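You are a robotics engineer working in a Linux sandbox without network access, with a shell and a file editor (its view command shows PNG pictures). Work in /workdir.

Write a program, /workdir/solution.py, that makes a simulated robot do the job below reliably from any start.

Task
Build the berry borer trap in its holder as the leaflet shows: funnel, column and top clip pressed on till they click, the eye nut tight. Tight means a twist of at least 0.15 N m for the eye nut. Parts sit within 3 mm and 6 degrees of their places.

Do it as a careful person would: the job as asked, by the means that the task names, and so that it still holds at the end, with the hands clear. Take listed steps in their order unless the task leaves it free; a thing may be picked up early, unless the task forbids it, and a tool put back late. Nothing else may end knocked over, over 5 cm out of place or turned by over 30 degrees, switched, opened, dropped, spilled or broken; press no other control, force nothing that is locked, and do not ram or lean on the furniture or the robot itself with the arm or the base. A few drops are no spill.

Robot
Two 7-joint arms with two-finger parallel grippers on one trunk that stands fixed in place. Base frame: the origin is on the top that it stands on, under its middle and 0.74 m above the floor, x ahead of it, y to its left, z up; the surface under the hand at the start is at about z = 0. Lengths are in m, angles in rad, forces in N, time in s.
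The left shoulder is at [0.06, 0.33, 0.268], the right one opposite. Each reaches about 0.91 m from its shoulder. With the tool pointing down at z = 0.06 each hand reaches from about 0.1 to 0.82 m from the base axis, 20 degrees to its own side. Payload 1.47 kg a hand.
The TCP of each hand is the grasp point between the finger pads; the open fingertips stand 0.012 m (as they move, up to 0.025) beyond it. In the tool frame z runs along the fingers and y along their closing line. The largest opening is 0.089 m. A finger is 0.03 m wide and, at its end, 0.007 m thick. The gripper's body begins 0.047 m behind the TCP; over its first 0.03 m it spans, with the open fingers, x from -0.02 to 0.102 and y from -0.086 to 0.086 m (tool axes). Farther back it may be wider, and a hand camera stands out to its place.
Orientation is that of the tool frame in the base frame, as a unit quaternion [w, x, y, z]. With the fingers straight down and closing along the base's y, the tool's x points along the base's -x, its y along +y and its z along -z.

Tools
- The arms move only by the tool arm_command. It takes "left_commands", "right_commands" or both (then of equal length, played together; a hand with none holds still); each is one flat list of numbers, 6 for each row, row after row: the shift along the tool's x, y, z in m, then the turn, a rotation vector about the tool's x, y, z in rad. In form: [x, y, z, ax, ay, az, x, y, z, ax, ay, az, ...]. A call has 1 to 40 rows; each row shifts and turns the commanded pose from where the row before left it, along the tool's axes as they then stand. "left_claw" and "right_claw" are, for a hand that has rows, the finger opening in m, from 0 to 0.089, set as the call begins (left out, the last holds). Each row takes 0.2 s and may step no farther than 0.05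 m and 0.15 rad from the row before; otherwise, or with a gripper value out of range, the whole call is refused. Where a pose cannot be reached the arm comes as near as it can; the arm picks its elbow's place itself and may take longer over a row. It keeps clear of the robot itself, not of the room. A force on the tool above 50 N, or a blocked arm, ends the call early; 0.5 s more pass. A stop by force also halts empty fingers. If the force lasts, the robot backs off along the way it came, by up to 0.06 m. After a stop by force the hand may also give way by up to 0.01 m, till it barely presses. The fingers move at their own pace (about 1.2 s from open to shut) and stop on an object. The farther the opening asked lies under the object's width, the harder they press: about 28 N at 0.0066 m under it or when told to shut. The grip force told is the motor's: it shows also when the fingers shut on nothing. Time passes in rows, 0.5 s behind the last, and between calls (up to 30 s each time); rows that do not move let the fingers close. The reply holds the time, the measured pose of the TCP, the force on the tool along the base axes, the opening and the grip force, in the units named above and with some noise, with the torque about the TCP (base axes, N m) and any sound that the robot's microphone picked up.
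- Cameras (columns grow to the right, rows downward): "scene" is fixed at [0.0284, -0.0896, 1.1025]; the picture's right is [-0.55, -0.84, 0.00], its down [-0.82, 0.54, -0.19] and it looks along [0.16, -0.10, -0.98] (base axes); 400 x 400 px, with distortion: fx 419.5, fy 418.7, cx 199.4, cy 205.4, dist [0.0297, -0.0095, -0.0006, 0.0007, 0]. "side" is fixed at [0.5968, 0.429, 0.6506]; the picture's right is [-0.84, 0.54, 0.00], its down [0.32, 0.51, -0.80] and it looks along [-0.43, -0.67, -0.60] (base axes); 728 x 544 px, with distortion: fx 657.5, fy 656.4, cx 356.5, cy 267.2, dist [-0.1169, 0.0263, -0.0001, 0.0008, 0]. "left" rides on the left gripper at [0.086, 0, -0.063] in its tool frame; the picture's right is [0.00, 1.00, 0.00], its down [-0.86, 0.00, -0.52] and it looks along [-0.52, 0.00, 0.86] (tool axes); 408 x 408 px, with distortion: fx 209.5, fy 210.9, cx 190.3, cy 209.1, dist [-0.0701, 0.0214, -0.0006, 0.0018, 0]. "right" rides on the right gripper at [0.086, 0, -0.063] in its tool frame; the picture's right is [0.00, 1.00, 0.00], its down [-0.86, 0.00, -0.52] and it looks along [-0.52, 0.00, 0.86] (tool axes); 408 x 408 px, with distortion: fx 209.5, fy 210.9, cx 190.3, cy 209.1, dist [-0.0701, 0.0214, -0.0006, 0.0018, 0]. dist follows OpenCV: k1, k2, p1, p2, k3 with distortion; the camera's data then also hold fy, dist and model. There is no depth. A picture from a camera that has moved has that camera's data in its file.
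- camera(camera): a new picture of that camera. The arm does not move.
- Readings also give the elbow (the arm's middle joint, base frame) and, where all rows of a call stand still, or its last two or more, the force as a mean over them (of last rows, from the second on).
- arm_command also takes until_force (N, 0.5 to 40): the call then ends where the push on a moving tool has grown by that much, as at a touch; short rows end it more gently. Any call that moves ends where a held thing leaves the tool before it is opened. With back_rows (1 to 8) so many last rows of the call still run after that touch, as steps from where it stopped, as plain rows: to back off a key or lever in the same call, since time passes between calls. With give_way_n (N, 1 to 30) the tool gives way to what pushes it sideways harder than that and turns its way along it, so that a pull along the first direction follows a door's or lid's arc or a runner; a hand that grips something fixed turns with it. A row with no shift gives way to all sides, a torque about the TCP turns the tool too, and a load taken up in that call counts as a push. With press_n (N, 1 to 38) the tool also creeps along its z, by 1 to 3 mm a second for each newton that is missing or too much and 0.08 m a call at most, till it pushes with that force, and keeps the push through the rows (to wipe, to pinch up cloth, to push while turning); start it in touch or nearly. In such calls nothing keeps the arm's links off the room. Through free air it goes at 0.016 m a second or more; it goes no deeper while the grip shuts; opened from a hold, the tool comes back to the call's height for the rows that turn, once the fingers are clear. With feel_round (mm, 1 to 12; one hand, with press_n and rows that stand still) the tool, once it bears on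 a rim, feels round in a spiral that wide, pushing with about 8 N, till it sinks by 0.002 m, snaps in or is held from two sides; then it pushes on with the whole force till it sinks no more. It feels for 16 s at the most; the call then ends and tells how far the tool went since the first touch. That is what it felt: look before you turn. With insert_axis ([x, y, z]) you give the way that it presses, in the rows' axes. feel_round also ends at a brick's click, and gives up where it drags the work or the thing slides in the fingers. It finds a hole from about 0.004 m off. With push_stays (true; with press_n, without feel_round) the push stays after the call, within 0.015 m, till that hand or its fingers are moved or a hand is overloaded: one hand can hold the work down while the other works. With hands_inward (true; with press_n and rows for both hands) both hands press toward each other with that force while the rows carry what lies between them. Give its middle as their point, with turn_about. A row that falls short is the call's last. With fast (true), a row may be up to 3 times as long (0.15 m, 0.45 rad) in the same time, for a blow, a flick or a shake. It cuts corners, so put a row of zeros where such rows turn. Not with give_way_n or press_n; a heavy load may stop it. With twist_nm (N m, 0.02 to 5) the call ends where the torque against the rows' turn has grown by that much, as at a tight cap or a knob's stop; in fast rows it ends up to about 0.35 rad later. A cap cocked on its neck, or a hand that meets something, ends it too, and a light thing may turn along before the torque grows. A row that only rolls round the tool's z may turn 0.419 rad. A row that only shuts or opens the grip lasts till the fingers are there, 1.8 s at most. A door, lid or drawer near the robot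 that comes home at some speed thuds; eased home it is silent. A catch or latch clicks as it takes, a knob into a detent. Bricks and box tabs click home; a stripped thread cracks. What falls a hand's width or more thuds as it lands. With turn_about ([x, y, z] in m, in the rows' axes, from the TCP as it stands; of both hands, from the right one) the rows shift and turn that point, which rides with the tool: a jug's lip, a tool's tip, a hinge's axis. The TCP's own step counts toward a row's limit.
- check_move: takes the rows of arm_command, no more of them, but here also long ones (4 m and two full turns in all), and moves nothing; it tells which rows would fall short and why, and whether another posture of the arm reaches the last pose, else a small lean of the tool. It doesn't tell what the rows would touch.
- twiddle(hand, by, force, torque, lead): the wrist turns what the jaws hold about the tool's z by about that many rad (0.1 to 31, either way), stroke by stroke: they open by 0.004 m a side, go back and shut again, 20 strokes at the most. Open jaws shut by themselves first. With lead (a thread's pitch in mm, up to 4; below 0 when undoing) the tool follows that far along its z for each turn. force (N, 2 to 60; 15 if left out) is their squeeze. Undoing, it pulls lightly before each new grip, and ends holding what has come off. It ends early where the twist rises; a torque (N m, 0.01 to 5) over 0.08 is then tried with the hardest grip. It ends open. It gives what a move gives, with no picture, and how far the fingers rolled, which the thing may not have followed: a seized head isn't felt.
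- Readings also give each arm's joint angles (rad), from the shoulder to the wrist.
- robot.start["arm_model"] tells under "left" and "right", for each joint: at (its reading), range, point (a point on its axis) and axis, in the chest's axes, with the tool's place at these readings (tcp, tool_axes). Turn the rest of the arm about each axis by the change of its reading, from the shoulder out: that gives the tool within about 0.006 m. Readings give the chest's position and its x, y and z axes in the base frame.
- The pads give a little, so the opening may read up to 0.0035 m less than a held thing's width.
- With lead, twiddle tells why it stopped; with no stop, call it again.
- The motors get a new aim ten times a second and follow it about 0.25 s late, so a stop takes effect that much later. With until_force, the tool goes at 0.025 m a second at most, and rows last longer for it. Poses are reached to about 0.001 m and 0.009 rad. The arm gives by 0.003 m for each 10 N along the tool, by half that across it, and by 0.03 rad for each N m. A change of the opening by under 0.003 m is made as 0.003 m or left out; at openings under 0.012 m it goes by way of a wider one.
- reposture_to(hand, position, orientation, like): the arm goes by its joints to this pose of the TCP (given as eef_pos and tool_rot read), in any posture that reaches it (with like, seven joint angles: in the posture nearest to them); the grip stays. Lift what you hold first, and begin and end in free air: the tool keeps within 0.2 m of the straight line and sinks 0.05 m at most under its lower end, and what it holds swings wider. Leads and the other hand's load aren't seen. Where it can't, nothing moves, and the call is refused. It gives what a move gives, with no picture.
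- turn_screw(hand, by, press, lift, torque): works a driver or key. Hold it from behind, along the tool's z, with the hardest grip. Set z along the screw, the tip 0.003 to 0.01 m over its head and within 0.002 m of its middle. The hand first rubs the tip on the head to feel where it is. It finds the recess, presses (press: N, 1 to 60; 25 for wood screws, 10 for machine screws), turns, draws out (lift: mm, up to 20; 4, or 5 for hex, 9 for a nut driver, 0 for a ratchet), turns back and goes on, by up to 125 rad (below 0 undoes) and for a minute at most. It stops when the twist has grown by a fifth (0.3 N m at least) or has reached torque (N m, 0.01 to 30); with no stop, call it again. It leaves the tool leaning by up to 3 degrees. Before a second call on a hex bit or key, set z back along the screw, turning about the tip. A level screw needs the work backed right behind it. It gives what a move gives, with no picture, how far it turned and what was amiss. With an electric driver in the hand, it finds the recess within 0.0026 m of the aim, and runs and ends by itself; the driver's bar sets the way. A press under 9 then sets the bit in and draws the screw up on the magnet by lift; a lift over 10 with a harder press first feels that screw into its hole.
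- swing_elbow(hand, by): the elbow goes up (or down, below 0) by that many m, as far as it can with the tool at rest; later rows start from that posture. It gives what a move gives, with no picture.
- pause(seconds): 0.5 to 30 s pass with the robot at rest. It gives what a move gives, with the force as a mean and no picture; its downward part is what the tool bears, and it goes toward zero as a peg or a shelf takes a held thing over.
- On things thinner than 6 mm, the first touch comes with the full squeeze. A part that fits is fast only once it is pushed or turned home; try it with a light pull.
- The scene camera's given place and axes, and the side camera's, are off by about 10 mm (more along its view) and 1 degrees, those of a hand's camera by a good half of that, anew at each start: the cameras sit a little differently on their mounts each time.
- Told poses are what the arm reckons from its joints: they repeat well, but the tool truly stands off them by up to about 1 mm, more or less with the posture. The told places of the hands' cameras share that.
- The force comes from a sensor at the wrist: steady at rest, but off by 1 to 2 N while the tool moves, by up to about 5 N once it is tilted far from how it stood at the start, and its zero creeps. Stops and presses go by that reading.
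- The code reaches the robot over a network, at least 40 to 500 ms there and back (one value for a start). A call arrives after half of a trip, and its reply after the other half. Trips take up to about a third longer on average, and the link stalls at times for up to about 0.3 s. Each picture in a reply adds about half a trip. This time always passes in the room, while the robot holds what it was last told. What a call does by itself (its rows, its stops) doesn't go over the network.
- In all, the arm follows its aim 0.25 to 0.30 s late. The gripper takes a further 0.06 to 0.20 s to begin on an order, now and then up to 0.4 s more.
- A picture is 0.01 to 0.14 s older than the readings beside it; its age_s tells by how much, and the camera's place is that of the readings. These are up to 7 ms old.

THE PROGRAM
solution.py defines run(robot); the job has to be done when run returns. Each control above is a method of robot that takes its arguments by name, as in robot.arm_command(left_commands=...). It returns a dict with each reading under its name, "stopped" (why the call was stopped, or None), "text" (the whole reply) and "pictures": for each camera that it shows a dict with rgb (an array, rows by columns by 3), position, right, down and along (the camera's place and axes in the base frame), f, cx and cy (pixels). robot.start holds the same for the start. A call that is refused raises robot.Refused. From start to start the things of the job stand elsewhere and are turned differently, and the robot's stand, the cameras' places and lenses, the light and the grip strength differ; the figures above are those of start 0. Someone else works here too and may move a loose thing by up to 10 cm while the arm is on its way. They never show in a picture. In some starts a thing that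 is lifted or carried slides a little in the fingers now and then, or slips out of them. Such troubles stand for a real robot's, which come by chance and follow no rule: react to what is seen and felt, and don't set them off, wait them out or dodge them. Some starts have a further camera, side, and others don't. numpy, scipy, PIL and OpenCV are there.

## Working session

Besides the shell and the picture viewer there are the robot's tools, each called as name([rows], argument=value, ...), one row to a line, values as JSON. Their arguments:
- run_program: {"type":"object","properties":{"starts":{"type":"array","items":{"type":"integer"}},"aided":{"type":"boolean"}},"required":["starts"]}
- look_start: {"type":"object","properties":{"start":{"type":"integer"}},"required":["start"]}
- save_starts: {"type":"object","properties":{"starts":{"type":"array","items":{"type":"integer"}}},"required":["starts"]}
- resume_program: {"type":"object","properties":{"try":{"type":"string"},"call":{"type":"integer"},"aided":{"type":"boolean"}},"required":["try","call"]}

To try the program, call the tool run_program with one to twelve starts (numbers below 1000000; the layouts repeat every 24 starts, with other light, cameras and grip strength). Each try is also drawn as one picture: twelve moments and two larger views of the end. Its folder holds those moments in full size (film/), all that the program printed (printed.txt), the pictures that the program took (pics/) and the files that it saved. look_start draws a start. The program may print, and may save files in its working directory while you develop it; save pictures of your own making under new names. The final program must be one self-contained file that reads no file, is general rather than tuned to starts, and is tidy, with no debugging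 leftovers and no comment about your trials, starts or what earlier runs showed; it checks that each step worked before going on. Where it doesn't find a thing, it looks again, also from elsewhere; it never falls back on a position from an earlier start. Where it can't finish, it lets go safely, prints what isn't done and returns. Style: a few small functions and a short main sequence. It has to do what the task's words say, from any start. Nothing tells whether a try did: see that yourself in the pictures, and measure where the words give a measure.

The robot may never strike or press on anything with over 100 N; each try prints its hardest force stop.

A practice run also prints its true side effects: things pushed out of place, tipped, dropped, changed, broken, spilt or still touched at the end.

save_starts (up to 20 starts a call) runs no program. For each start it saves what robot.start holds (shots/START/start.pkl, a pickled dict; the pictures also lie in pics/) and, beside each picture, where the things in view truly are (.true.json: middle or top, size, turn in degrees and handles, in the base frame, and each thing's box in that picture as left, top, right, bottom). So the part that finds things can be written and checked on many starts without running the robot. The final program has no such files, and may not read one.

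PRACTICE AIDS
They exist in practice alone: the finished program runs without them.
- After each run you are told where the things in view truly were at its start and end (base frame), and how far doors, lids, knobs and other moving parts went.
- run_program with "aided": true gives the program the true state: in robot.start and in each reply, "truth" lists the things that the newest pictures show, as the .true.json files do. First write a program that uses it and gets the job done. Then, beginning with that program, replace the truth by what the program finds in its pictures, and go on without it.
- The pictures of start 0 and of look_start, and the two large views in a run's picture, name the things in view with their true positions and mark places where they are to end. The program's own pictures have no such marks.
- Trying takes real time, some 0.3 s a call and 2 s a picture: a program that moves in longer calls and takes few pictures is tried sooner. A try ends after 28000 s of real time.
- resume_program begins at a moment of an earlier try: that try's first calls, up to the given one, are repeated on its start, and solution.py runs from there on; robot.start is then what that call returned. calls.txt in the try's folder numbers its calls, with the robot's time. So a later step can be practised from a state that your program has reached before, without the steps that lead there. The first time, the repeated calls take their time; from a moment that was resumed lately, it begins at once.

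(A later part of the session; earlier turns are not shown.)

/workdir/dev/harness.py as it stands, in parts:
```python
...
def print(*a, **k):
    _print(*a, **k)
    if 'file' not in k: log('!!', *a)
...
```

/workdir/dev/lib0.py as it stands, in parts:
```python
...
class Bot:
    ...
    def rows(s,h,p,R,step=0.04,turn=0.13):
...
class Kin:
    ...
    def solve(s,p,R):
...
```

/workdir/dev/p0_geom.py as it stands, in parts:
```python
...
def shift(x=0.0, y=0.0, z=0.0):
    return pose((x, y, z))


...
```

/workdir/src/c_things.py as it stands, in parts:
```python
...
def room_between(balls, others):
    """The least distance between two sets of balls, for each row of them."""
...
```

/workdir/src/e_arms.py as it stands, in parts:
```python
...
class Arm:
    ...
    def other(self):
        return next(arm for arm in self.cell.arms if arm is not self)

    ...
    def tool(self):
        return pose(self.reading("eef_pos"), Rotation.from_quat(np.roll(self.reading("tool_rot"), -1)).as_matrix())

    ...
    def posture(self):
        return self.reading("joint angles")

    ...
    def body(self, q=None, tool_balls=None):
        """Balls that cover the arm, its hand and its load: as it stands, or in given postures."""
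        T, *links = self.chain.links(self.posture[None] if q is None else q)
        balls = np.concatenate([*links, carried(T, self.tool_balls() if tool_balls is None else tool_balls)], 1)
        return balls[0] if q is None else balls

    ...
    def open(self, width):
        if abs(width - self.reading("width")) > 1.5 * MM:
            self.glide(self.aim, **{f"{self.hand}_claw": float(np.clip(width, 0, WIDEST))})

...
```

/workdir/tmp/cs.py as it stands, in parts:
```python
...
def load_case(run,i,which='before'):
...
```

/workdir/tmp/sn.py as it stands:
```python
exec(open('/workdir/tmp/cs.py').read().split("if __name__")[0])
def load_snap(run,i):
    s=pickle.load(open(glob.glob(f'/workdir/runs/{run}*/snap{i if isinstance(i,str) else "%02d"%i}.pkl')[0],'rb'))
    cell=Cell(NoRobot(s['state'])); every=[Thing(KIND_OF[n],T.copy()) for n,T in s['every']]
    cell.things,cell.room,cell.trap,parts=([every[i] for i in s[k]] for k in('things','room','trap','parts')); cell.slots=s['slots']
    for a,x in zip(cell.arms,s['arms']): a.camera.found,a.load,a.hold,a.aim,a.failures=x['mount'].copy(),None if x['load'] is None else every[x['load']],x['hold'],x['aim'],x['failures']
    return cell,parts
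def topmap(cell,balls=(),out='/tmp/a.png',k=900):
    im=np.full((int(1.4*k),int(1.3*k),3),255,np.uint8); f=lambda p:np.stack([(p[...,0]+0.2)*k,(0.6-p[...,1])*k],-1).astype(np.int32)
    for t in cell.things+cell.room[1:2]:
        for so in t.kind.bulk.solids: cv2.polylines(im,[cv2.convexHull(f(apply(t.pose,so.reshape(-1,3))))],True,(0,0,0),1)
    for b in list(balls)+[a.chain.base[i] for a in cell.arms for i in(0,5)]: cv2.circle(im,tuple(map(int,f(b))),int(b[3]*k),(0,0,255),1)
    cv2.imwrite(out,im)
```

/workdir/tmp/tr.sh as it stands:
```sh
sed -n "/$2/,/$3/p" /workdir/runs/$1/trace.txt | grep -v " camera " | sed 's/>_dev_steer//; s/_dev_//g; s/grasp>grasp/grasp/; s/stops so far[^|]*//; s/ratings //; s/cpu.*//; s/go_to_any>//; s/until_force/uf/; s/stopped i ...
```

View /tmp/a.png

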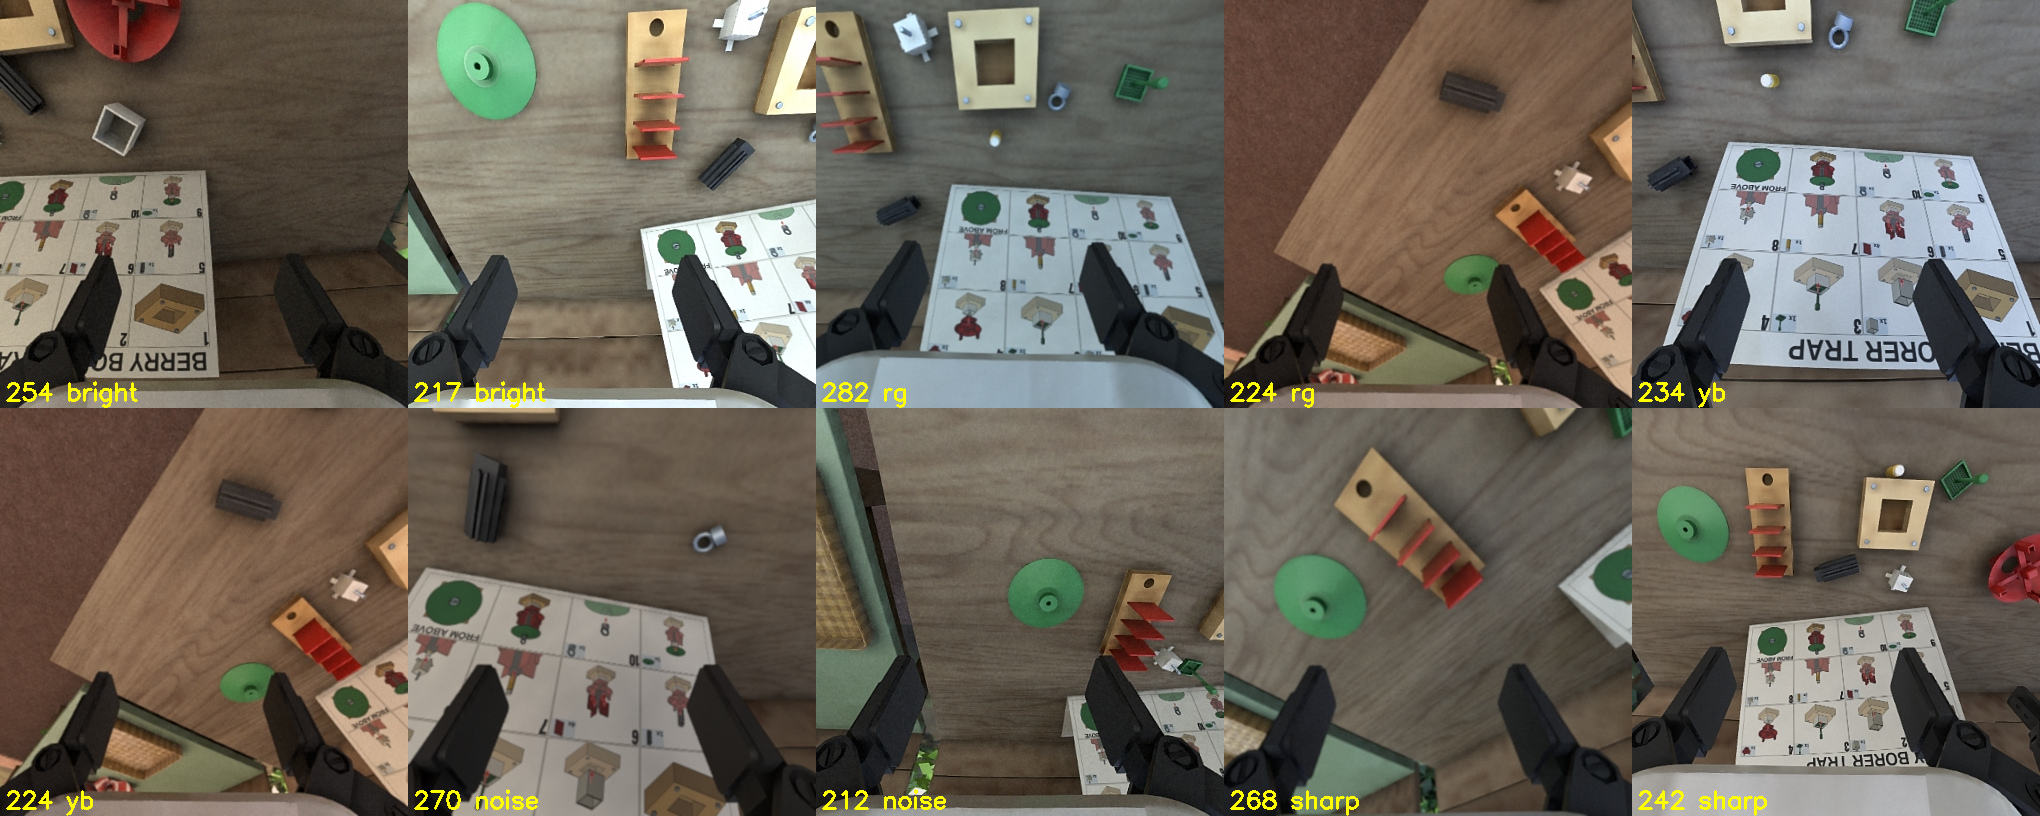

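run_program(starts=[254,217,282,224,268,290,212,276,302,142,146,147])

```text
start 254: the program ran to its end; ended at 776 s after 431 calls; force stops 0; side effects: none; picture: runs/041_start254/film.png
truly, at the start (base frame, m): catch jar middle [0.428, -0.114, 0.031], turned 58.0 degrees; lift strainer middle [0.197, 0.153, 0.039], turned -118.0 degrees; trap vane middle [0.273, -0.444, 0.04], turned -86.0 degrees; trap vane middle [0.308, -0.441, 0.04], turned -86.0 degrees; trap vane middle [0.344, -0.439, 0.04], turned -86.0 degrees; trap vane middle [0.38, -0.436, 0.04], turned -86.0 degrees; lure vial middle [0.087, -0.188, 0.026], turned -90.0 degrees; rain roof middle [0.535, -0.538, 0.016], turned -100.0 degrees; trap funnel middle [0.277, -0.083, 0.038], turned 171.0 degrees; slotted column middle [0.362, -0.271, 0.018], turned -149.0 degrees; top clip middle [0.427, -0.357, 0.029], turned -66.0 degrees; eye nut middle [0.124, -0.054, 0.008], turned -86.0 degrees; leaflet middle [0.606, -0.188, 0.133], turned -89.0 degrees; basket middle [0.277, -1.07, 0.018], turned -86.0 degrees
truly, at the end (base frame, m): catch jar middle [0.269, -0.229, 0.039], turned 2.0 degrees; lift strainer middle [0.269, -0.228, 0.051], turned 2.0 degrees; trap vane middle [0.27, -0.266, 0.146], turned -88.0 degrees; trap vane middle [0.231, -0.23, 0.146], turned 2.0 degrees; trap vane middle [0.267, -0.192, 0.146], turned 92.0 degrees; trap vane middle [0.305, -0.227, 0.146], turned 2.0 degrees; lure vial middle [0.269, -0.228, 0.184], turned -66.0 degrees; rain roof middle [0.269, -0.229, 0.219], turned -53.0 degrees; trap funnel middle [0.269, -0.229, 0.098], turned 92.0 degrees; slotted column middle [0.269, -0.229, 0.153], turned 92.0 degrees; top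 clip middle [0.269, -0.229, 0.214], turned 2.0 degrees; eye nut middle [0.269, -0.229, 0.253], turned 21.0 degrees

start 217: the program ran to its end; ended at 880 s after 465 calls; force stops 0; side effects: none; picture: runs/041_start217/film.png
truly, at the start (base frame, m): catch jar middle [0.177, 0.011, 0.031], turned -22.0 degrees; lift strainer middle [0.057, 0.216, 0.039], turned 144.0 degrees; trap vane middle [0.307, -0.252, 0.04], turned -87.0 degrees; trap vane middle [0.343, -0.25, 0.04], turned -87.0 degrees; trap vane middle [0.379, -0.249, 0.04], turned -87.0 degrees; trap vane middle [0.415, -0.247, 0.04], turned -87.0 degrees; lure vial middle [0.241, -0.018, 0.026], turned 30.0 degrees; rain roof middle [0.307, -0.48, 0.016], turned 66.0 degrees; trap funnel middle [0.387, 0.308, 0.038], turned -46.0 degrees; slotted column middle [0.444, -0.117, 0.018], turned 145.0 degrees; top clip middle [0.262, -0.15, 0.029], turned -2.0 degrees; eye nut middle [0.391, 0.028, 0.008], turned 109.0 degrees; leaflet middle [0.636, -0.017, 0.133], turned -79.0 degrees
truly, at the end (base frame, m): catch jar middle [0.307, -0.037, 0.039], turned -89.0 degrees; lift strainer middle [0.308, -0.038, 0.051], turned 1.0 degrees; trap vane middle [0.345, -0.036, 0.146], turned 1.0 degrees; trap vane middle [0.308, -0.074, 0.146], turned -89.0 degrees; trap vane middle [0.27, -0.038, 0.146], turned 1.0 degrees; trap vane middle [0.307, 0.0, 0.146], turned -89.0 degrees; lure vial middle [0.307, -0.037, 0.184], turned 31.0 degrees; rain roof middle [0.307, -0.037, 0.219], turned 152.0 degrees; trap funnel middle [0.307, -0.037, 0.098], turned -89.0 degrees; slotted column middle [0.307, -0.037, 0.153], turned -179.0 degrees; top clip middle [0.307, -0.037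, 0.214], turned 1.0 degrees; eye nut middle [0.307, -0.037, 0.253], turned 127.0 degrees
the lift strainer is not where it was

start 282: the program ran to its end; ended at 955 s after 419 calls; force stops 0; side effects: none; picture: runs/041_start282/film.png
truly, at the start (base frame, m): catch jar middle [0.134, -0.077, 0.031], turned 42.0 degrees; lift strainer middle [0.297, 0.131, 0.039], turned -10.0 degrees; trap vane middle [0.27, -0.287, 0.04], turned -88.0 degrees; trap vane middle [0.306, -0.286, 0.04], turned -88.0 degrees; trap vane middle [0.342, -0.285, 0.04], turned -88.0 degrees; trap vane middle [0.378, -0.284, 0.04], turned -88.0 degrees; lure vial middle [0.374, -0.073, 0.026], turned -30.0 degrees; rain roof middle [0.219, -0.431, 0.016], turned -114.0 degrees; trap funnel middle [0.074, 0.149, 0.038], turned 10.0 degrees; slotted column middle [0.511, -0.269, 0.018], turned 115.0 degrees; top clip middle [0.242, -0.179, 0.029], turned -163.0 degrees; eye nut middle [0.318, 0.022, 0.008], turned 70.0 degrees; leaflet middle [0.569, 0.046, 0.133], turned -93.0 degrees
truly, at the end (base frame, m): catch jar middle [0.275, -0.071, 0.039], turned 90.0 degrees; lift strainer middle [0.276, -0.072, 0.051], turned 0.0 degrees; trap vane middle [0.313, -0.072, 0.146], turned -1.0 degrees; trap vane middle [0.276, -0.035, 0.146], turned -91.0 degrees; trap vane middle [0.239, -0.071, 0.146], turned -1.0 degrees; trap vane middle [0.275, -0.109, 0.146], turned 89.0 degrees; lure vial middle [0.276, -0.072, 0.184], turned -33.0 degrees; rain roof middle [0.275, -0.071, 0.219], turned -159.0 degrees; trap funnel middle [0.275, -0.071, 0.098], turned -1.0 degrees; slotted column middle [0.275, -0.071, 0.153], turned 89.0 degrees; top clip middle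 [0.275, -0.071, 0.214], turned 180.0 degrees; eye nut middle [0.275, -0.071, 0.253], turned -107.0 degrees

start 224: the program ran to its end; ended at 853 s after 433 calls; force stops 1, the hardest at 50 N; side effects: none; picture: runs/041_start224/film.png
truly, at the start (base frame, m): catch jar middle [0.159, -0.127, 0.031], turned -108.0 degrees; lift strainer middle [-0.006, 0.178, 0.039], turned 160.0 degrees; trap vane middle [0.434, -0.274, 0.04], turned -39.0 degrees; trap vane middle [0.456, -0.246, 0.04], turned -39.0 degrees; trap vane middle [0.479, -0.218, 0.04], turned -39.0 degrees; trap vane middle [0.502, -0.19, 0.04], turned -39.0 degrees; lure vial middle [0.097, -0.067, 0.026], turned 56.0 degrees; rain roof middle [0.609, -0.349, 0.016], turned -151.0 degrees; trap funnel middle [0.124, 0.095, 0.038], turned -72.0 degrees; slotted column middle [0.228, -0.409, 0.018], turned 76.0 degrees; top clip middle [0.354, -0.215, 0.029], turned 73.0 degrees; eye nut middle [-0.008, -0.216, 0.008], turned 96.0 degrees; leaflet middle [0.55, 0.034, 0.133], turned -37.0 degrees
truly, at the end (base frame, m): catch jar middle [0.274, -0.13, 0.039], turned -131.0 degrees; lift strainer middle [0.274, -0.13, 0.051], turned 138.0 degrees; trap vane middle [0.302, -0.154, 0.146], turned 139.0 degrees; trap vane middle [0.298, -0.102, 0.146], turned 49.0 degrees; trap vane middle [0.246, -0.105, 0.146], turned -41.0 degrees; trap vane middle [0.25, -0.158, 0.146], turned 49.0 degrees; lure vial middle [0.275, -0.13, 0.184], turned 37.0 degrees; rain roof middle [0.275, -0.13, 0.219], turned -103.0 degrees; trap funnel middle [0.274, -0.13, 0.098], turned -131.0 degrees; slotted column middle [0.274, -0.13, 0.153], turned 49.0 degrees; top clip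 middle [0.274, -0.13, 0.214], turned 139.0 degrees; eye nut middle [0.274, -0.13, 0.253], turned 129.0 degrees; leaflet middle [0.55, 0.034, 0.133], turned -37.0 degrees

start 268: the program ran to its end; ended at 887 s after 418 calls; force stops 0; side effects: none; picture: runs/041_start268/film.png
truly, at the start (base frame, m): catch jar middle [0.043, -0.112, 0.031], turned 77.0 degrees; lift strainer middle [0.382, -0.114, 0.039], turned 133.0 degrees; trap vane middle [0.484, -0.356, 0.04], turned -42.0 degrees; trap vane middle [0.509, -0.33, 0.04], turned -42.0 degrees; trap vane middle [0.533, -0.303, 0.04], turned -42.0 degrees; trap vane middle [0.557, -0.277, 0.04], turned -42.0 degrees; lure vial middle [0.313, -0.43, 0.026], turned 10.0 degrees; rain roof middle [0.6, -0.469, 0.016], turned -7.0 degrees; trap funnel middle [0.17, 0.036, 0.038], turned 44.0 degrees; slotted column middle [0.225, -0.112, 0.018], turned 92.0 degrees; top clip middle [0.253, -0.393, 0.029], turned 75.0 degrees; eye nut middle [0.135, 0.201, 0.008], turned 21.0 degrees; leaflet middle [0.472, 0.084, 0.133], turned -38.0 degrees
truly, at the end (base frame, m): catch jar middle [0.333, -0.203, 0.039], turned 136.0 degrees; lift strainer middle [0.333, -0.203, 0.051], turned 136.0 degrees; trap vane middle [0.359, -0.176, 0.146], turned 46.0 degrees; trap vane middle [0.307, -0.177, 0.146], turned -44.0 degrees; trap vane middle [0.307, -0.23, 0.146], turned 45.0 degrees; trap vane middle [0.36, -0.229, 0.146], turned -45.0 degrees; lure vial middle [0.333, -0.203, 0.184], turned 57.0 degrees; rain roof middle [0.333, -0.202, 0.219], turned 23.0 degrees; trap funnel middle [0.333, -0.203, 0.098], turned 46.0 degrees; slotted column middle [0.333, -0.203, 0.153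], turned 135.0 degrees; top clip middle [0.333, -0.203, 0.214], turned 46.0 degrees; eye nut middle [0.333, -0.203, 0.253], turned 26.0 degrees; leaflet middle [0.472, 0.084, 0.133], turned -38.0 degrees

start 290: the program ran to its end; ended at 1072 s after 530 calls; force stops 0; side effects: none; picture: runs/041_start290/film.png
truly, at the start (base frame, m): catch jar middle [0.054, 0.123, 0.031], turned -124.0 degrees; lift strainer middle [0.231, -0.133, 0.039], turned -46.0 degrees; trap vane middle [0.271, -0.454, 0.04], turned -91.0 degrees; trap vane middle [0.307, -0.454, 0.04], turned -91.0 degrees; trap vane middle [0.343, -0.455, 0.04], turned -91.0 degrees; trap vane middle [0.379, -0.456, 0.04], turned -91.0 degrees; lure vial middle [0.222, -0.247, 0.026], turned 33.0 degrees; rain roof middle [0.307, -0.609, 0.016], turned 71.0 degrees; trap funnel middle [0.374, 0.024, 0.038], turned -143.0 degrees; slotted column middle [0.386, -0.335, 0.018], turned -73.0 degrees; top clip middle [0.41, -0.201, 0.029], turned -16.0 degrees; eye nut middle [0.085, 0.03, 0.008], turned 1.0 degrees; leaflet middle [0.599, -0.317, 0.133], turned -83.0 degrees
truly, at the end (base frame, m): catch jar middle [0.287, -0.239, 0.039], turned -93.0 degrees; lift strainer middle [0.288, -0.239, 0.051], turned -2.0 degrees; trap vane middle [0.289, -0.202, 0.146], turned 87.0 degrees; trap vane middle [0.324, -0.241, 0.146], turned -3.0 degrees; trap vane middle [0.285, -0.277, 0.146], turned -92.0 degrees; trap vane middle [0.25, -0.237, 0.146], turned -3.0 degrees; lure vial middle [0.287, -0.24, 0.184], turned 28.0 degrees; rain roof middle [0.288, -0.239, 0.219], turned -125.0 degrees; trap funnel middle [0.287, -0.239, 0.098], turned 177.0 degrees;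 slotted column middle [0.287, -0.239, 0.153], turned -93.0 degrees; top clip middle [0.287, -0.239, 0.214], turned 88.0 degrees; eye nut middle [0.287, -0.239, 0.253], turned 59.0 degrees
the right hand got no hold of the lure vial
the right hand got no hold of the lure vial
the left hand got no hold of the lure vial
the left hand got no hold of the lure vial
the left hand got no hold of the lure vial
the lure vial is not where it was
the right hand got no hold of the catch jar
the catch jar is not where it was

start 212: the program ran to its end; ended at 935 s after 442 calls; force stops 0; side effects: none; picture: runs/041_start212/film.png
truly, at the start (base frame, m): catch jar middle [0.202, -0.062, 0.031], turned 160.0 degrees; lift strainer middle [0.447, -0.28, 0.039], turned -103.0 degrees; trap vane middle [0.273, -0.467, 0.04], turned -92.0 degrees; trap vane middle [0.309, -0.469, 0.04], turned -92.0 degrees; trap vane middle [0.345, -0.47, 0.04], turned -92.0 degrees; trap vane middle [0.381, -0.471, 0.04], turned -92.0 degrees; lure vial middle [0.356, -0.251, 0.026], turned -158.0 degrees; rain roof middle [0.268, -0.636, 0.016], turned -87.0 degrees; trap funnel middle [0.324, 0.086, 0.038], turned -83.0 degrees; slotted column middle [0.422, -0.149, 0.018], turned 25.0 degrees; top clip middle [0.412, -0.355, 0.029], turned -22.0 degrees; eye nut middle [0.402, -0.066, 0.008], turned 70.0 degrees; leaflet middle [0.626, -0.335, 0.133], turned -86.0 degrees
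truly, at the end (base frame, m): catch jar middle [0.291, -0.253, 0.039], turned 176.0 degrees; lift strainer middle [0.291, -0.252, 0.051], turned -94.0 degrees; trap vane middle [0.328, -0.255, 0.146], turned -5.0 degrees; trap vane middle [0.293, -0.216, 0.146], turned 87.0 degrees; trap vane middle [0.253, -0.251, 0.146], turned -3.0 degrees; trap vane middle [0.289, -0.29, 0.146], turned -94.0 degrees; lure vial middle [0.29, -0.253, 0.184], turned -149.0 degrees; rain roof middle [0.291, -0.253, 0.219], turned -28.0 degrees; trap funnel middle [0.291, -0.253, 0.098], turned -94.0 degrees; slotted column middle [0.291, -0.253, 0.153], turned 86.0 degrees; top clip middle [0.291, -0.253, 0.214], turned -4.0 degrees; eye nut middle [0.291, -0.253, 0.253], turned -14.0 degrees
the column is not where it was

start 276: the program ran to its end; ended at 925 s after 487 calls; force stops 0; side effects: none; picture: runs/041_start276/film.png
truly, at the start (base frame, m): catch jar middle [0.252, -0.399, 0.031], turned -25.0 degrees; lift strainer middle [-0.051, -0.082, 0.039], turned 120.0 degrees; trap vane middle [0.462, -0.382, 0.04], turned -44.0 degrees; trap vane middle [0.487, -0.356, 0.04], turned -44.0 degrees; trap vane middle [0.512, -0.33, 0.04], turned -44.0 degrees; trap vane middle [0.537, -0.305, 0.04], turned -44.0 degrees; lure vial middle [0.382, -0.322, 0.026], turned -44.0 degrees; rain roof middle [0.565, -0.603, 0.016], turned -39.0 degrees; trap funnel middle [0.225, -0.064, 0.038], turned 71.0 degrees; slotted column middle [0.371, -0.496, 0.018], turned 120.0 degrees; top clip middle [0.467, -0.196, 0.029], turned 134.0 degrees; eye nut middle [0.064, -0.123, 0.008], turned 102.0 degrees; leaflet middle [0.462, 0.057, 0.133], turned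 -41.0 degrees
truly, at the end (base frame, m): catch jar middle [0.316, -0.225, 0.039], turned -45.0 degrees; lift strainer middle [0.316, -0.224, 0.051], turned -45.0 degrees; trap vane middle [0.342, -0.251, 0.146], turned -45.0 degrees; trap vane middle [0.342, -0.198, 0.146], turned 45.0 degrees; trap vane middle [0.289, -0.198, 0.146], turned 134.0 degrees; trap vane middle [0.289, -0.25, 0.146], turned -136.0 degrees; lure vial middle [0.315, -0.225, 0.184], turned -25.0 degrees; rain roof middle [0.315, -0.224, 0.219], turned -38.0 degrees; trap funnel middle [0.316, -0.225, 0.098], turned 44.0 degrees; slotted column middle [0.316, -0.225, 0.153], turned 44.0 degrees; top clip middle [0.316, -0.225, 0.214], turned 134.0 degrees; eye nut middle [0.316, -0.225, 0.253], turned 138.0 degrees
the right hand got no hold of the rain roof
the right hand got no hold of the rain roof

start 302: the program ran to its end; ended at 821 s after 432 calls; force stops 0; side effects: none; picture: runs/041_start302/film.png
truly, at the start (base frame, m): catch jar middle [0.428, -0.114, 0.031], turned 58.0 degrees; lift strainer middle [0.197, 0.153, 0.039], turned -118.0 degrees; trap vane middle [0.273, -0.444, 0.04], turned -86.0 degrees; trap vane middle [0.308, -0.441, 0.04], turned -86.0 degrees; trap vane middle [0.344, -0.439, 0.04], turned -86.0 degrees; trap vane middle [0.38, -0.436, 0.04], turned -86.0 degrees; lure vial middle [0.087, -0.188, 0.026], turned -90.0 degrees; rain roof middle [0.535, -0.538, 0.016], turned -100.0 degrees; trap funnel middle [0.277, -0.083, 0.038], turned 171.0 degrees; slotted column middle [0.362, -0.271, 0.018], turned -149.0 degrees; top clip middle [0.427, -0.357, 0.029], turned -66.0 degrees; eye nut middle [0.124, -0.054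, 0.008], turned -86.0 degrees; leaflet middle [0.606, -0.188, 0.133], turned -89.0 degrees
truly, at the end (base frame, m): catch jar middle [0.269, -0.229, 0.039], turned 3.0 degrees; lift strainer middle [0.269, -0.229, 0.051], turned 2.0 degrees; trap vane middle [0.267, -0.191, 0.146], turned 93.0 degrees; trap vane middle [0.306, -0.227, 0.146], turned 3.0 degrees; trap vane middle [0.27, -0.266, 0.146], turned -87.0 degrees; trap vane middle [0.232, -0.23, 0.146], turned 3.0 degrees; lure vial middle [0.269, -0.229, 0.184], turned -63.0 degrees; rain roof middle [0.269, -0.228, 0.219], turned -170.0 degrees; trap funnel middle [0.269, -0.229, 0.098], turned 93.0 degrees; slotted column middle [0.269, -0.229, 0.153], turned 93.0 degrees; top clip middle [0.269, -0.229, 0.214], turned 93.0 degrees; eye nut middle [0.269, -0.229, 0.253], turned 22.0 degrees

start 142: the program ran to its end; ended at 888 s after 449 calls; force stops 0; side effects: none; picture: runs/041_start142/film.png
truly, at the start (base frame, m): catch jar middle [0.128, -0.036, 0.031], turned 60.0 degrees; lift strainer middle [0.247, -0.038, 0.039], turned 142.0 degrees; trap vane middle [0.276, -0.362, 0.04], turned -83.0 degrees; trap vane middle [0.311, -0.357, 0.04], turned -83.0 degrees; trap vane middle [0.347, -0.353, 0.04], turned -83.0 degrees; trap vane middle [0.383, -0.349, 0.04], turned -83.0 degrees; lure vial middle [0.189, -0.28, 0.026], turned -90.0 degrees; rain roof middle [0.512, -0.432, 0.016], turned -3.0 degrees; trap funnel middle [0.191, 0.122, 0.038], turned 11.0 degrees; slotted column middle [0.359, -0.225, 0.018], turned -69.0 degrees; top clip middle [0.208, -0.487, 0.029], turned -29.0 degrees; eye nut middle [0.314, 0.049, 0.008], turned -87.0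 degrees; leaflet middle [0.559, -0.022, 0.133], turned -68.0 degrees
truly, at the end (base frame, m): catch jar middle [0.262, -0.147, 0.039], turned -175.0 degrees; lift strainer middle [0.262, -0.147, 0.051], turned 93.0 degrees; trap vane middle [0.225, -0.15, 0.146], turned 5.0 degrees; trap vane middle [0.258, -0.11, 0.146], turned 95.0 degrees; trap vane middle [0.299, -0.143, 0.146], turned 5.0 degrees; trap vane middle [0.266, -0.184, 0.146], turned -85.0 degrees; lure vial middle [0.261, -0.147, 0.184], turned -104.0 degrees; rain roof middle [0.262, -0.147, 0.219], turned 63.0 degrees; trap funnel middle [0.262, -0.147, 0.098], turned 5.0 degrees; slotted column middle [0.262, -0.147, 0.153], turned 5.0 degrees; top clip middle [0.262, -0.147, 0.214], turned 5.0 degrees; eye nut middle [0.262, -0.147, 0.253], turned 51.0 degrees
the right hand got no hold of the rain roof
the rain roof is not where it was

start 146: the program ran to its end; ended at 1038 s after 496 calls; force stops 1, the hardest at 50 N; side effects: none; picture: runs/041_start146/film.png
truly, at the start (base frame, m): catch jar middle [0.054, 0.123, 0.031], turned -124.0 degrees; lift strainer middle [0.232, -0.133, 0.039], turned -46.0 degrees; trap vane middle [0.271, -0.454, 0.04], turned -91.0 degrees; trap vane middle [0.307, -0.454, 0.04], turned -91.0 degrees; trap vane middle [0.343, -0.455, 0.04], turned -91.0 degrees; trap vane middle [0.379, -0.456, 0.04], turned -91.0 degrees; lure vial middle [0.222, -0.247, 0.026], turned 33.0 degrees; rain roof middle [0.307, -0.609, 0.016], turned 71.0 degrees; trap funnel middle [0.374, 0.025, 0.038], turned -143.0 degrees; slotted column middle [0.386, -0.335, 0.018], turned -73.0 degrees; top clip middle [0.41, -0.201, 0.029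], turned -16.0 degrees; eye nut middle [0.085, 0.03, 0.008], turned 1.0 degrees; leaflet middle [0.599, -0.317, 0.133], turned -83.0 degrees
truly, at the end (base frame, m): catch jar middle [0.287, -0.239, 0.039], turned -3.0 degrees; lift strainer middle [0.287, -0.239, 0.051], turned -2.0 degrees; trap vane middle [0.29, -0.202, 0.146], turned 87.0 degrees; trap vane middle [0.325, -0.241, 0.146], turned -3.0 degrees; trap vane middle [0.285, -0.277, 0.146], turned -93.0 degrees; trap vane middle [0.25, -0.237, 0.146], turned 177.0 degrees; lure vial middle [0.288, -0.238, 0.184], turned 99.0 degrees; rain roof middle [0.288, -0.239, 0.219], turned -148.0 degrees; trap funnel middle [0.287, -0.239, 0.098], turned 177.0 degrees; slotted column middle [0.287, -0.239, 0.153], turned -93.0 degrees; top clip middle [0.287, -0.239, 0.214], turned -3.0 degrees; eye nut middle [0.287, -0.239, 0.253], turned -167.0 degrees
the vane is not where it was
the vane is not where it was

start 147: the program ran to its end; ended at 894 s after 441 calls; force stops 0; side effects: none; picture: runs/041_start147/film.png
truly, at the start (base frame, m): catch jar middle [0.135, 0.021, 0.031], turned -76.0 degrees; lift strainer middle [0.46, 0.141, 0.039], turned -175.0 degrees; trap vane middle [0.326, -0.395, 0.04], turned -85.0 degrees; trap vane middle [0.362, -0.392, 0.04], turned -85.0 degrees; trap vane middle [0.398, -0.389, 0.04], turned -85.0 degrees; trap vane middle [0.434, -0.386, 0.04], turned -85.0 degrees; lure vial middle [0.434, -0.115, 0.026], turned 143.0 degrees; rain roof middle [0.359, -0.606, 0.016], turned 24.0 degrees; trap funnel middle [0.29, 0.083, 0.038], turned 123.0 degrees; slotted column middle [0.281, -0.335, 0.018], turned -177.0 degrees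; top clip middle [0.19, -0.444, 0.029], turned -45.0 degrees; eye nut middle [0.42, -0.047, 0.008], turned -158.0 degrees; leaflet middle [0.605, -0.26, 0.133], turned -89.0 degrees
truly, at the end (base frame, m): catch jar middle [0.32, -0.18, 0.039], turned -87.0 degrees; lift strainer middle [0.321, -0.181, 0.051], turned -177.0 degrees; trap vane middle [0.322, -0.218, 0.146], turned 93.0 degrees; trap vane middle [0.283, -0.182, 0.146], turned -177.0 degrees; trap vane middle [0.317, -0.143, 0.146], turned -86.0 degrees; trap vane middle [0.357, -0.178, 0.146], turned 3.0 degrees; lure vial middle [0.32, -0.179, 0.184], turned 132.0 degrees; rain roof middle [0.32, -0.18, 0.219], turned 94.0 degrees; trap funnel middle [0.32, -0.18, 0.098], turned 93.0 degrees; slotted column middle [0.32, -0.18, 0.153], turned 3.0 degrees; top clip middle [0.32, -0.18, 0.214], turned 3.0 degrees; eye nut middle [0.32, -0.18, 0.253], turned -143.0 degrees
the column was moved into the open
```

```bash
cd /workdir; cp -r src old/src_041; for r in 290 276 142; do echo "== $r"; grep -B6 '^!! .*no hold' runs/041_start$r/trace.txt | grep 'CASE\|touch\|open\|!!' | sed 's/run>run>clear_holder>//; s/grasp>grasp/grasp/' | cut -c1-200; done; for r in 224 146; do echo "== $r"; grep -m1 -B3 -A3 'hardest' runs/041_start$r/trace.txt | cut -c1-300; done; grep MOUNTS runs/041_start{290,276}/trace.txt
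```

```text
== 290
   CASE 3 again lure vial: True ratings [0.32] moved [-0.1, -0.1, 0.0] turned [-0.0, -0.0, 0.0] cpu 0.1
49 arm_co R pick>grasp>touch {'until_force': 6, 'rows': '12:[-0.1, 0.1, 56.0][-0.1, 0.0, 0.0]'} t122 p[225.3, -249.4, 62.1] w30.4 F[-1.4, -0.3, -0.1] stopped in row 12 (right hand): FORCE
!! the right hand got no hold of the lure vial
   CASE 4 again lure vial: True ratings [0.32] moved [-0.0, 0.0, 0.0] turned [-0.0, 0.0, 0.0] cpu 0.1
54 arm_co R pick>grasp>touch {'until_force': 6, 'rows': '12:[0.1, 0.1, 55.9][-0.0, -0.0, 0.0]'} t129 p[225.0, -247.0, 62.6] w30.4 F[-1.3, -0.2, 0.3] stopped in row 12 (right hand): FORCE
!! the right hand got no hold of the lure vial
   CASE 5 again lure vial: True ratings [0.32] moved [-0.2, -0.1, 0.0] turned [-0.0, 0.0, 0.0] cpu 0.1
62 arm_co L pick>grasp>touch {'until_force': 6, 'rows': '12:[1.0, -0.9, 55.4][0.2, 0.2, -0.2]'} t144 p[219.3, -247.5, 62.4] w29.9 F[-0.2, 0.7, 1.6] stopped in row 12 (left hand): FORCE
!! the left hand got no hold of the lure vial
   CASE 6 again lure vial: True ratings [0.3] moved [-0.0, -0.0, 0.0] turned [-0.0, 0.0, 0.0] cpu 0.1
67 arm_co L pick>grasp>touch {'until_force': 6, 'rows': '12:[-0.0, -0.0, 56.2][-0.0, -0.1, 0.0]'} t153 p[225.6, -247.2, 63.4] w29.7 F[-0.9, 1.1, 1.8] stopped in row 12 (left hand): FORCE
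!! the left hand got no hold of the lure vial
   CASE 7 again lure vial: True ratings [0.37] moved [-0.2, 0.1, -0.0] turned [-0.0, -0.0, 0.0] cpu 0.1
72 arm_co L pick>grasp>touch {'until_force': 6, 'rows': '12:[-0.2, -0.0, 56.2][-0.0, -0.0, 0.1]'} t164 p[225.5, -246.5, 63.4] w29.9 F[-0.4, -0.3, 0.7] stopped in row 12 (left hand): FORCE
!! the left hand got no hold of the lure vial
   CASE 12 again catch jar: True ratings [0.57] moved [0.1, 0.0, -0.1] turned [0.0, 0.1, -0.2] cpu 0.1
112 arm_co R pick>grasp>touch {'until_force': 6, 'rows': '12:[0.1, -0.1, 56.0][0.0, -0.1, 0.1]'} t239 p[55.1, 121.7, 58.4] w63.7 F[-0.5, -0.4, -0.2] 
113 arm_co R pick>grasp>open {'right_claw': 0.0} t241 p[55.3, 121.5, 58.3] w0.0 F[-0.4, -0.4, -0.2] 
114 arm_co R pick>grasp>open {'right_claw': 0.064} t243 p[55.2, 121.5, 58.2] w63.9 F[-0.6, -0.5, -0.2] 
!! the right hand got no hold of the catch jar
== 276
   CASE 39 again rain roof: True ratings [0.56] moved [-0.2, -1.4, 0.0] turned [-0.1, -0.1, -0.0] cpu 0.1
316 arm_co R pick>grasp>touch {'until_force': 6, 'rows': '12:[-0.1, 0.1, 56.0][-0.0, 0.0, 0.1]'} t633 p[565.4, -603.6, 65.6] w44.0 F[-0.3, 0.1, -0.3] right hand out of reach, approached as far as the 
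!! the right hand got no hold of the rain roof
   CASE 40 again rain roof: True ratings [0.54] moved [-0.1, -0.4, 0.0] turned [-0.0, -0.0, -0.0] cpu 0.1
321 arm_co R pick>grasp>touch {'until_force': 6, 'rows': '12:[0.0, -0.2, 56.1][0.0, 0.0, -0.1]'} t644 p[565.0, -604.0, 66.1] w44.0 F[-0.1, 0.1, -0.2] right hand out of reach, approached as far as the 
!! the right hand got no hold of the rain roof
== 142
   CASE 40 again rain roof: True ratings [0.57] moved [-0.1, 0.4, -0.1] turned [-0.0, -0.0, -0.1] cpu 0.1
324 arm_co R pick>grasp>touch {'until_force': 6, 'rows': '12:[-0.0, 0.2, 56.3][-0.0, 0.0, 0.0]'} t624 p[512.5, -431.3, 45.9] w44.1 F[0.3, 0.8, -0.7] 
325 arm_co R pick>grasp>open {'right_claw': 0.0} t625 p[512.4, -431.3, 46.0] w0.0 F[0.3, 0.4, -0.3] 
326 arm_co R pick>grasp>open {'right_claw': 0.044} t627 p[512.4, -431.3, 45.9] w44.1 F[0.2, 0.5, 0.0] 
!! the right hand got no hold of the rain roof
== 224
117 repost R press_home>bring_a_hand>go  t225 p[272.1, -129.3, 178.4] w31.2 F[0.0, -0.1, -0.1] 
118 arm_co R press_home>bring_a_hand>open {'right_claw': 0.0} t227 p[272.3, -128.9, 178.5] w0.0 F[0.1, 0.0, -0.3] 
119 arm_co R press_home>touch {'until_force': 4, 'rows': '22:[-0.1, 0.4, 32.0][0.0, -0.1, -0.0]'} t231 p[272.3, -129.0, 153.5] w0.0 F[-0.1, 0.1, 0.3] stopped in row 20 (right hand): FORCE
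120 arm_co R press_home {'press_n': 38, 'rows': '12:[0.0, 0.0, 0.0][0.0, 0.0, 0.0]'} t233 p[274.8, -127.0, 152.5] w0.0 F[0.1, -0.1, -0.3] heard: snap | stops so far: 1, the hardest at 50 N | stopped in row 4 (right hand): the force on the tool passed its limit at 50 N (the readings are from after th
121 arm_co R press_home>move {'rows': '2:[-0.1, 0.2, -49.9][0.1, -0.1, -0.0]'} t234 p[274.3, -126.9, 202.7] w0.0 F[0.0, 0.0, -0.4] stops so far: 1, the hardest at 50 N
== STEP 3 column after call 121 clock 234 cpu 32
122 arm_co L pick>open {'left_claw': 0.05} t236 p[247.1, -25.8, 117.8] w49.9 F[-2.1, -0.9, -1.8] stops so far: 1, the hardest at 50 N
== 146
118 repost L press_home>bring_a_hand>go  t246 p[287.2, -238.6, 178.0] w31.2 F[-0.4, 0.5, -0.1] 
119 arm_co L press_home>bring_a_hand>open {'left_claw': 0.0} t247 p[287.7, -238.4, 177.9] w0.0 F[0.0, 0.3, -0.1] 
120 arm_co L press_home>touch {'until_force': 4, 'rows': '22:[-0.1, 0.1, 32.1][0.1, 0.0, -0.0]'} t252 p[287.6, -238.7, 153.8] w0.0 F[0.1, 0.5, 0.7] stopped in row 18 (left hand): FORCE
121 arm_co L press_home {'press_n': 38, 'rows': '12:[0.0, 0.0, 0.0][0.0, 0.0, 0.0]'} t254 p[288.3, -244.1, 153.4] w0.0 F[0.2, 0.1, 0.3] heard: snap | stops so far: 1, the hardest at 50 N | stopped in row 6 (left hand): the force on the tool passed its limit at 50 N (the readings are from after the s
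122 arm_co L press_home>move {'rows': '2:[-0.1, -0.2, -49.0][0.0, 0.1, -0.0]'} t255 p[287.8, -241.8, 201.8] w0.0 F[0.0, 0.3, -0.4] stops so far: 1, the hardest at 50 N
== STEP 3 column after call 122 clock 255 cpu 30
123 arm_co R pick>open {'right_claw': 0.05} t257 p[350.7, -324.2, 118.2] w49.9 F[-0.3, 0.6, -0.9] stops so far: 1, the hardest at 50 N
runs/041_start290/trace.txt:   MOUNTS [[2.5, -1.0, 7.0, 0.7, 0.6, 0.2], [3.8, 4.2, 5.8, -0.1, -0.2, 0.4]]
runs/041_start276/trace.txt:   MOUNTS [[-2.3, -1.0, 7.2, 0.3, -0.3, 0.4], [0.4, -2.3, 0.4, 0.4, -0.1, -0.2]]
```

```bash
cd /workdir && export OMP_NUM_THREADS=1; grep -A14 'STEP 10' runs/041_start276/trace.txt | cut -c1-330; grep -h 'out of reach' runs/03[45]*/trace.txt runs/041*/trace.txt | cut -c1-330; python3 - <<'EOF'
exec(open('/workdir/tmp/sn.py').read())
for i in (39,40,41):
    d,cell,part,views=load_case('041_start276',i); a=cell.arms[1]; print(a.posture, a.chain.solve((a.tool@shift(z=0.07))[None],a.posture[None]))
EOF
```

```text
== STEP 10 rain roof after call 311 clock 621 cpu 54
312 arm_co R pick>open {'right_claw': 0.044} t623 p[317.3, -224.9, 294.3] w44.0 F[-0.4, 0.4, -0.2] 
   REFUSED reposture_to right pick>go it found no way there; nothing moved
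   REFUSED reposture_to right pick>go it found no way there; nothing moved
   REFUSED reposture_to right pick>go it found no way there; nothing moved
   REFUSED reposture_to right pick>go it found no way there; nothing moved
313 repost R pick>go  t628 p[552.8, -598.6, 115.9] w44.0 F[-0.1, 0.2, -0.2] 
314 camera R pick>look  
   CASE 39 again rain roof: True ratings [0.56] moved [-0.2, -1.4, 0.0] turned [-0.1, -0.1, -0.0] cpu 0.1
315 arm_co R pick>grasp>grasp>move {'rows': '1:[0.0, -1.1, 14.1][0.2, -0.1, 0.0]'} t629 p[555.7, -600.5, 101.9] w44.0 F[-0.8, 0.1, -0.3] 
316 arm_co R pick>grasp>grasp>touch {'until_force': 6, 'rows': '12:[-0.1, 0.1, 56.0][-0.0, 0.0, 0.1]'} t633 p[565.4, -603.6, 65.6] w44.0 F[-0.3, 0.1, -0.3] right hand out of reach, approached as far as the arm can: row 9 (row 9: the arm would meet the other arm; short by 0.005 m and 0.0 rad)
317 arm_co R pick>grasp>grasp {'rows': '3:[0.1, 0.4, -51.6][-0.1, 0.1, -0.1]'} t634 p[552.8, -598.3, 116.0] w44.0 F[-0.1, 0.4, -0.3] 
!! the right hand got no hold of the rain roof
   REFUSED reposture_to right pick>go it found no way there; nothing moved
   REFUSED reposture_to right pick>go it found no way there; nothing moved
251 arm_co L pick>grasp>grasp>touch {'until_force': 6, 'rows': '12:[0.1, 0.1, 56.0][0.0, -0.0, -0.1]'} t485 p[207.3, -209.2, 110.1] w30.0 F[0.1, -0.1, -1.4] left hand out of reach, approached as far as the arm can: row 1 (row 1: the arm would meet the other arm; short by 0.004 m and 0.0 rad)
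253 arm_co L back_off {'until_force': 10, 'rows': '13:[-0.0, 0.5, -60.2][-0.0, -0.3, -0.3]'} t489 p[206.9, -209.7, 177.2] w30.0 F[-0.3, 0.6, -1.7] left hand out of reach, approached as far as the arm can: row 12 (row 12: the arm would meet the other arm; short by 0.003 m and 0.0 rad)
220 arm_co L release>move {'rows': '3:[0.0, 0.0, -50.0][0.0, 0.0, 0.0]'} t449 p[209.9, -188.9, 210.2] w16.8 F[-0.1, 0.0, -0.3] left hand out of reach, approached as far as the arm can: row 3 (row 3: the arm would meet the other arm; short by 0.015 m and 0.0 rad)
221 arm_co L release>move {'rows': '1:[-0.0, -0.0, -14.4][-0.1, 0.2, -0.1]'} t450 p[210.4, -188.9, 210.2] w16.8 F[0.0, 0.4, -0.2] left hand out of reach, approached as far as the arm can: row 1 (row 1: the arm would meet the other arm; short by 0.014 m and 0.0 rad)
!! the left hand did not get there (out of reach)
41 arm_co L pick {'rows': '4:[-20.9, -0.0, -77.3][-0.0, -0.0, -0.0]'} t106 p[183.1, -251.6, 97.7] w49.9 F[0.1, -0.1, -0.1] left hand out of reach, approached as far as the arm can: row 3 (row 3: the arm would meet the other arm; short by 0.02 m and 0.0 rad)
38 arm_co L back_off {'until_force': 10, 'rows': '13:[0.1, -0.0, -60.0][-0.1, -0.1, -0.0]'} t98 p[178.4, -116.6, 175.5] w0.0 F[0.3, -0.3, 0.1] left hand out of reach, approached as far as the arm can: row 5 (row 5: the arm would meet the other arm; short by 0.005 m and 0.0 rad)
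328 arm_co L pick {'rows': '4:[-19.9, 0.7, -78.7][-0.0, -0.1, -0.0]'} t687 p[160.5, -220.0, 100.6] w30.8 F[0.3, 0.6, 0.8] left hand out of reach, approached as far as the arm can: row 4 (row 4: the arm would meet the other arm; short by 0.014 m and 0.0 rad)
69 arm_co R pick {'rows': '4:[56.5, -0.0, -56.7][-0.1, -0.1, -0.1]'} t144 p[4.6, 173.2, 155.9] w12.8 F[0.1, 0.1, -0.5] right hand out of reach, approached as far as the arm can: row 4 (row 4: the arm would meet the other arm; short by 0.006 m and 0.0 rad)
266 arm_co L pick {'rows': '4:[-20.8, -0.3, -77.3][0.0, 0.1, -0.1]'} t458 p[90.9, -186.4, 125.4] w16.0 F[-0.3, 0.1, -0.1] left hand out of reach, approached as far as the arm can: row 4 (row 4: the arm would meet the other arm; short by 0.009 m and 0.0 rad)
340 arm_co R pick {'rows': '4:[-27.2, 0.1, -75.4][-0.0, 0.0, -0.1]'} t692 p[131.3, 212.8, 108.4] w22.0 F[0.0, -0.5, -0.4] right hand out of reach, approached as far as the arm can: row 4 (row 4: the arm would meet the other arm; short by 0.004 m and 0.0 rad)
316 arm_co R pick>grasp>grasp>touch {'until_force': 6, 'rows': '12:[-0.1, 0.1, 56.0][-0.0, 0.0, 0.1]'} t633 p[565.4, -603.6, 65.6] w44.0 F[-0.3, 0.1, -0.3] right hand out of reach, approached as far as the arm can: row 9 (row 9: the arm would meet the other arm; short by 0.005 m and 0.0 rad)
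321 arm_co R pick>grasp>grasp>touch {'until_force': 6, 'rows': '12:[0.0, -0.2, 56.1][0.0, 0.0, -0.1]'} t644 p[565.0, -604.0, 66.1] w44.0 F[-0.1, 0.1, -0.2] right hand out of reach, approached as far as the arm can: row 9 (row 9: the arm would meet the other arm; short by 0.005 m and 0.0 rad)
261 arm_co L pick {'rows': '4:[-21.0, 0.1, -77.3][-0.0, -0.0, -0.1]'} t483 p[91.3, -185.5, 126.5] w16.1 F[-0.5, 0.5, 0.3] left hand out of reach, approached as far as the arm can: row 4 (row 4: the arm would meet the other arm; short by 0.007 m and 0.0 rad)
[ 0.093  0.367 -0.627  2.07   0.508  0.569  2.546] (array([[-0.0044,  0.5549, -0.5044,  2.0014,  0.6886,  0.4735,  2.4225]]), array([ True]))
[ 0.045  0.353 -0.574  2.077  0.463  0.552 -0.559] (array([[-0.045 ,  0.5422, -0.46  ,  2.0083,  0.637 ,  0.4525, -0.6806]]), array([ True]))
[-0.424  0.353  0.003  1.977 -0.339  0.674 -1.984] (array([[-0.4319,  0.5134, -0.0284,  1.9524, -0.376 ,  0.5322, -1.9593]]), array([ True]))
```

```bash
cd /workdir && export OMP_NUM_THREADS=1; python3 - <<'EOF'
exec(open('/workdir/tmp/sn.py').read())
for i in (39,40,41):
    d,cell,part,views=load_case('041_start276',i); a=cell.arms[1]; q=a.chain.solve((a.tool@shift(z=0.052))[None],a.posture[None])[0]
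    A_,B_=a.body(q)[0],a.other.body(); Dm=cdist(A_[:,:3],B_[:,:3])-A_[:,3:]-B_[:,3]; print(Dm.min(),np.unravel_index(Dm.argmin(),Dm.shape),len(B_))
# refusals against model distance between arms at the goal / along the leg
cell,_=load_snap('041_start276',0); rows=[]
for f in sorted(glob.glob('/workdir/runs/041*/legs.txt')):
    for d in map(json.loads,open(f)):
        for h,w in zip(('left','right'),d['w']): cell.state[h+'_joint angles']=d[h]; cell.state[h+'_width']=w
        a=cell.arms[d['hand']=='right']; q=np.linspace(a.posture,d['like'],25); r=room_between(a.body(q),a.other.body())
        rows.append((r[-1],r[3:].min(),'refused' in d))
R=np.array(rows); print(len(R),R[:,2].mean())
for k in (0,1):
  print([(lo,int(m.sum()),round(float(R[m,2].mean()),2)) for lo,hi in zip((-1,.01,.02,.03,.04,.06,.1),(.01,.02,.03,.04,.06,.1,9)) if (m:=(R[:,k]>lo)&(R[:,k]<=hi)).any()])
EOF
```

```text
0.011912528141615489 (np.int64(2), np.int64(46)) 55
0.014191965954120159 (np.int64(2), np.int64(46)) 55
0.38300265747423357 (np.int64(1), np.int64(4)) 55
1670 0.04910179640718563
[(-1, 4, 1.0), (0.01, 28, 0.0), (0.02, 73, 0.37), (0.03, 90, 0.24), (0.04, 263, 0.05), (0.06, 258, 0.02), (0.1, 954, 0.01)]
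[(-1, 32, 0.94), (0.01, 69, 0.3), (0.02, 117, 0.09), (0.03, 146, 0.03), (0.04, 281, 0.01), (0.06, 252, 0.02), (0.1, 773, 0.01)]
```

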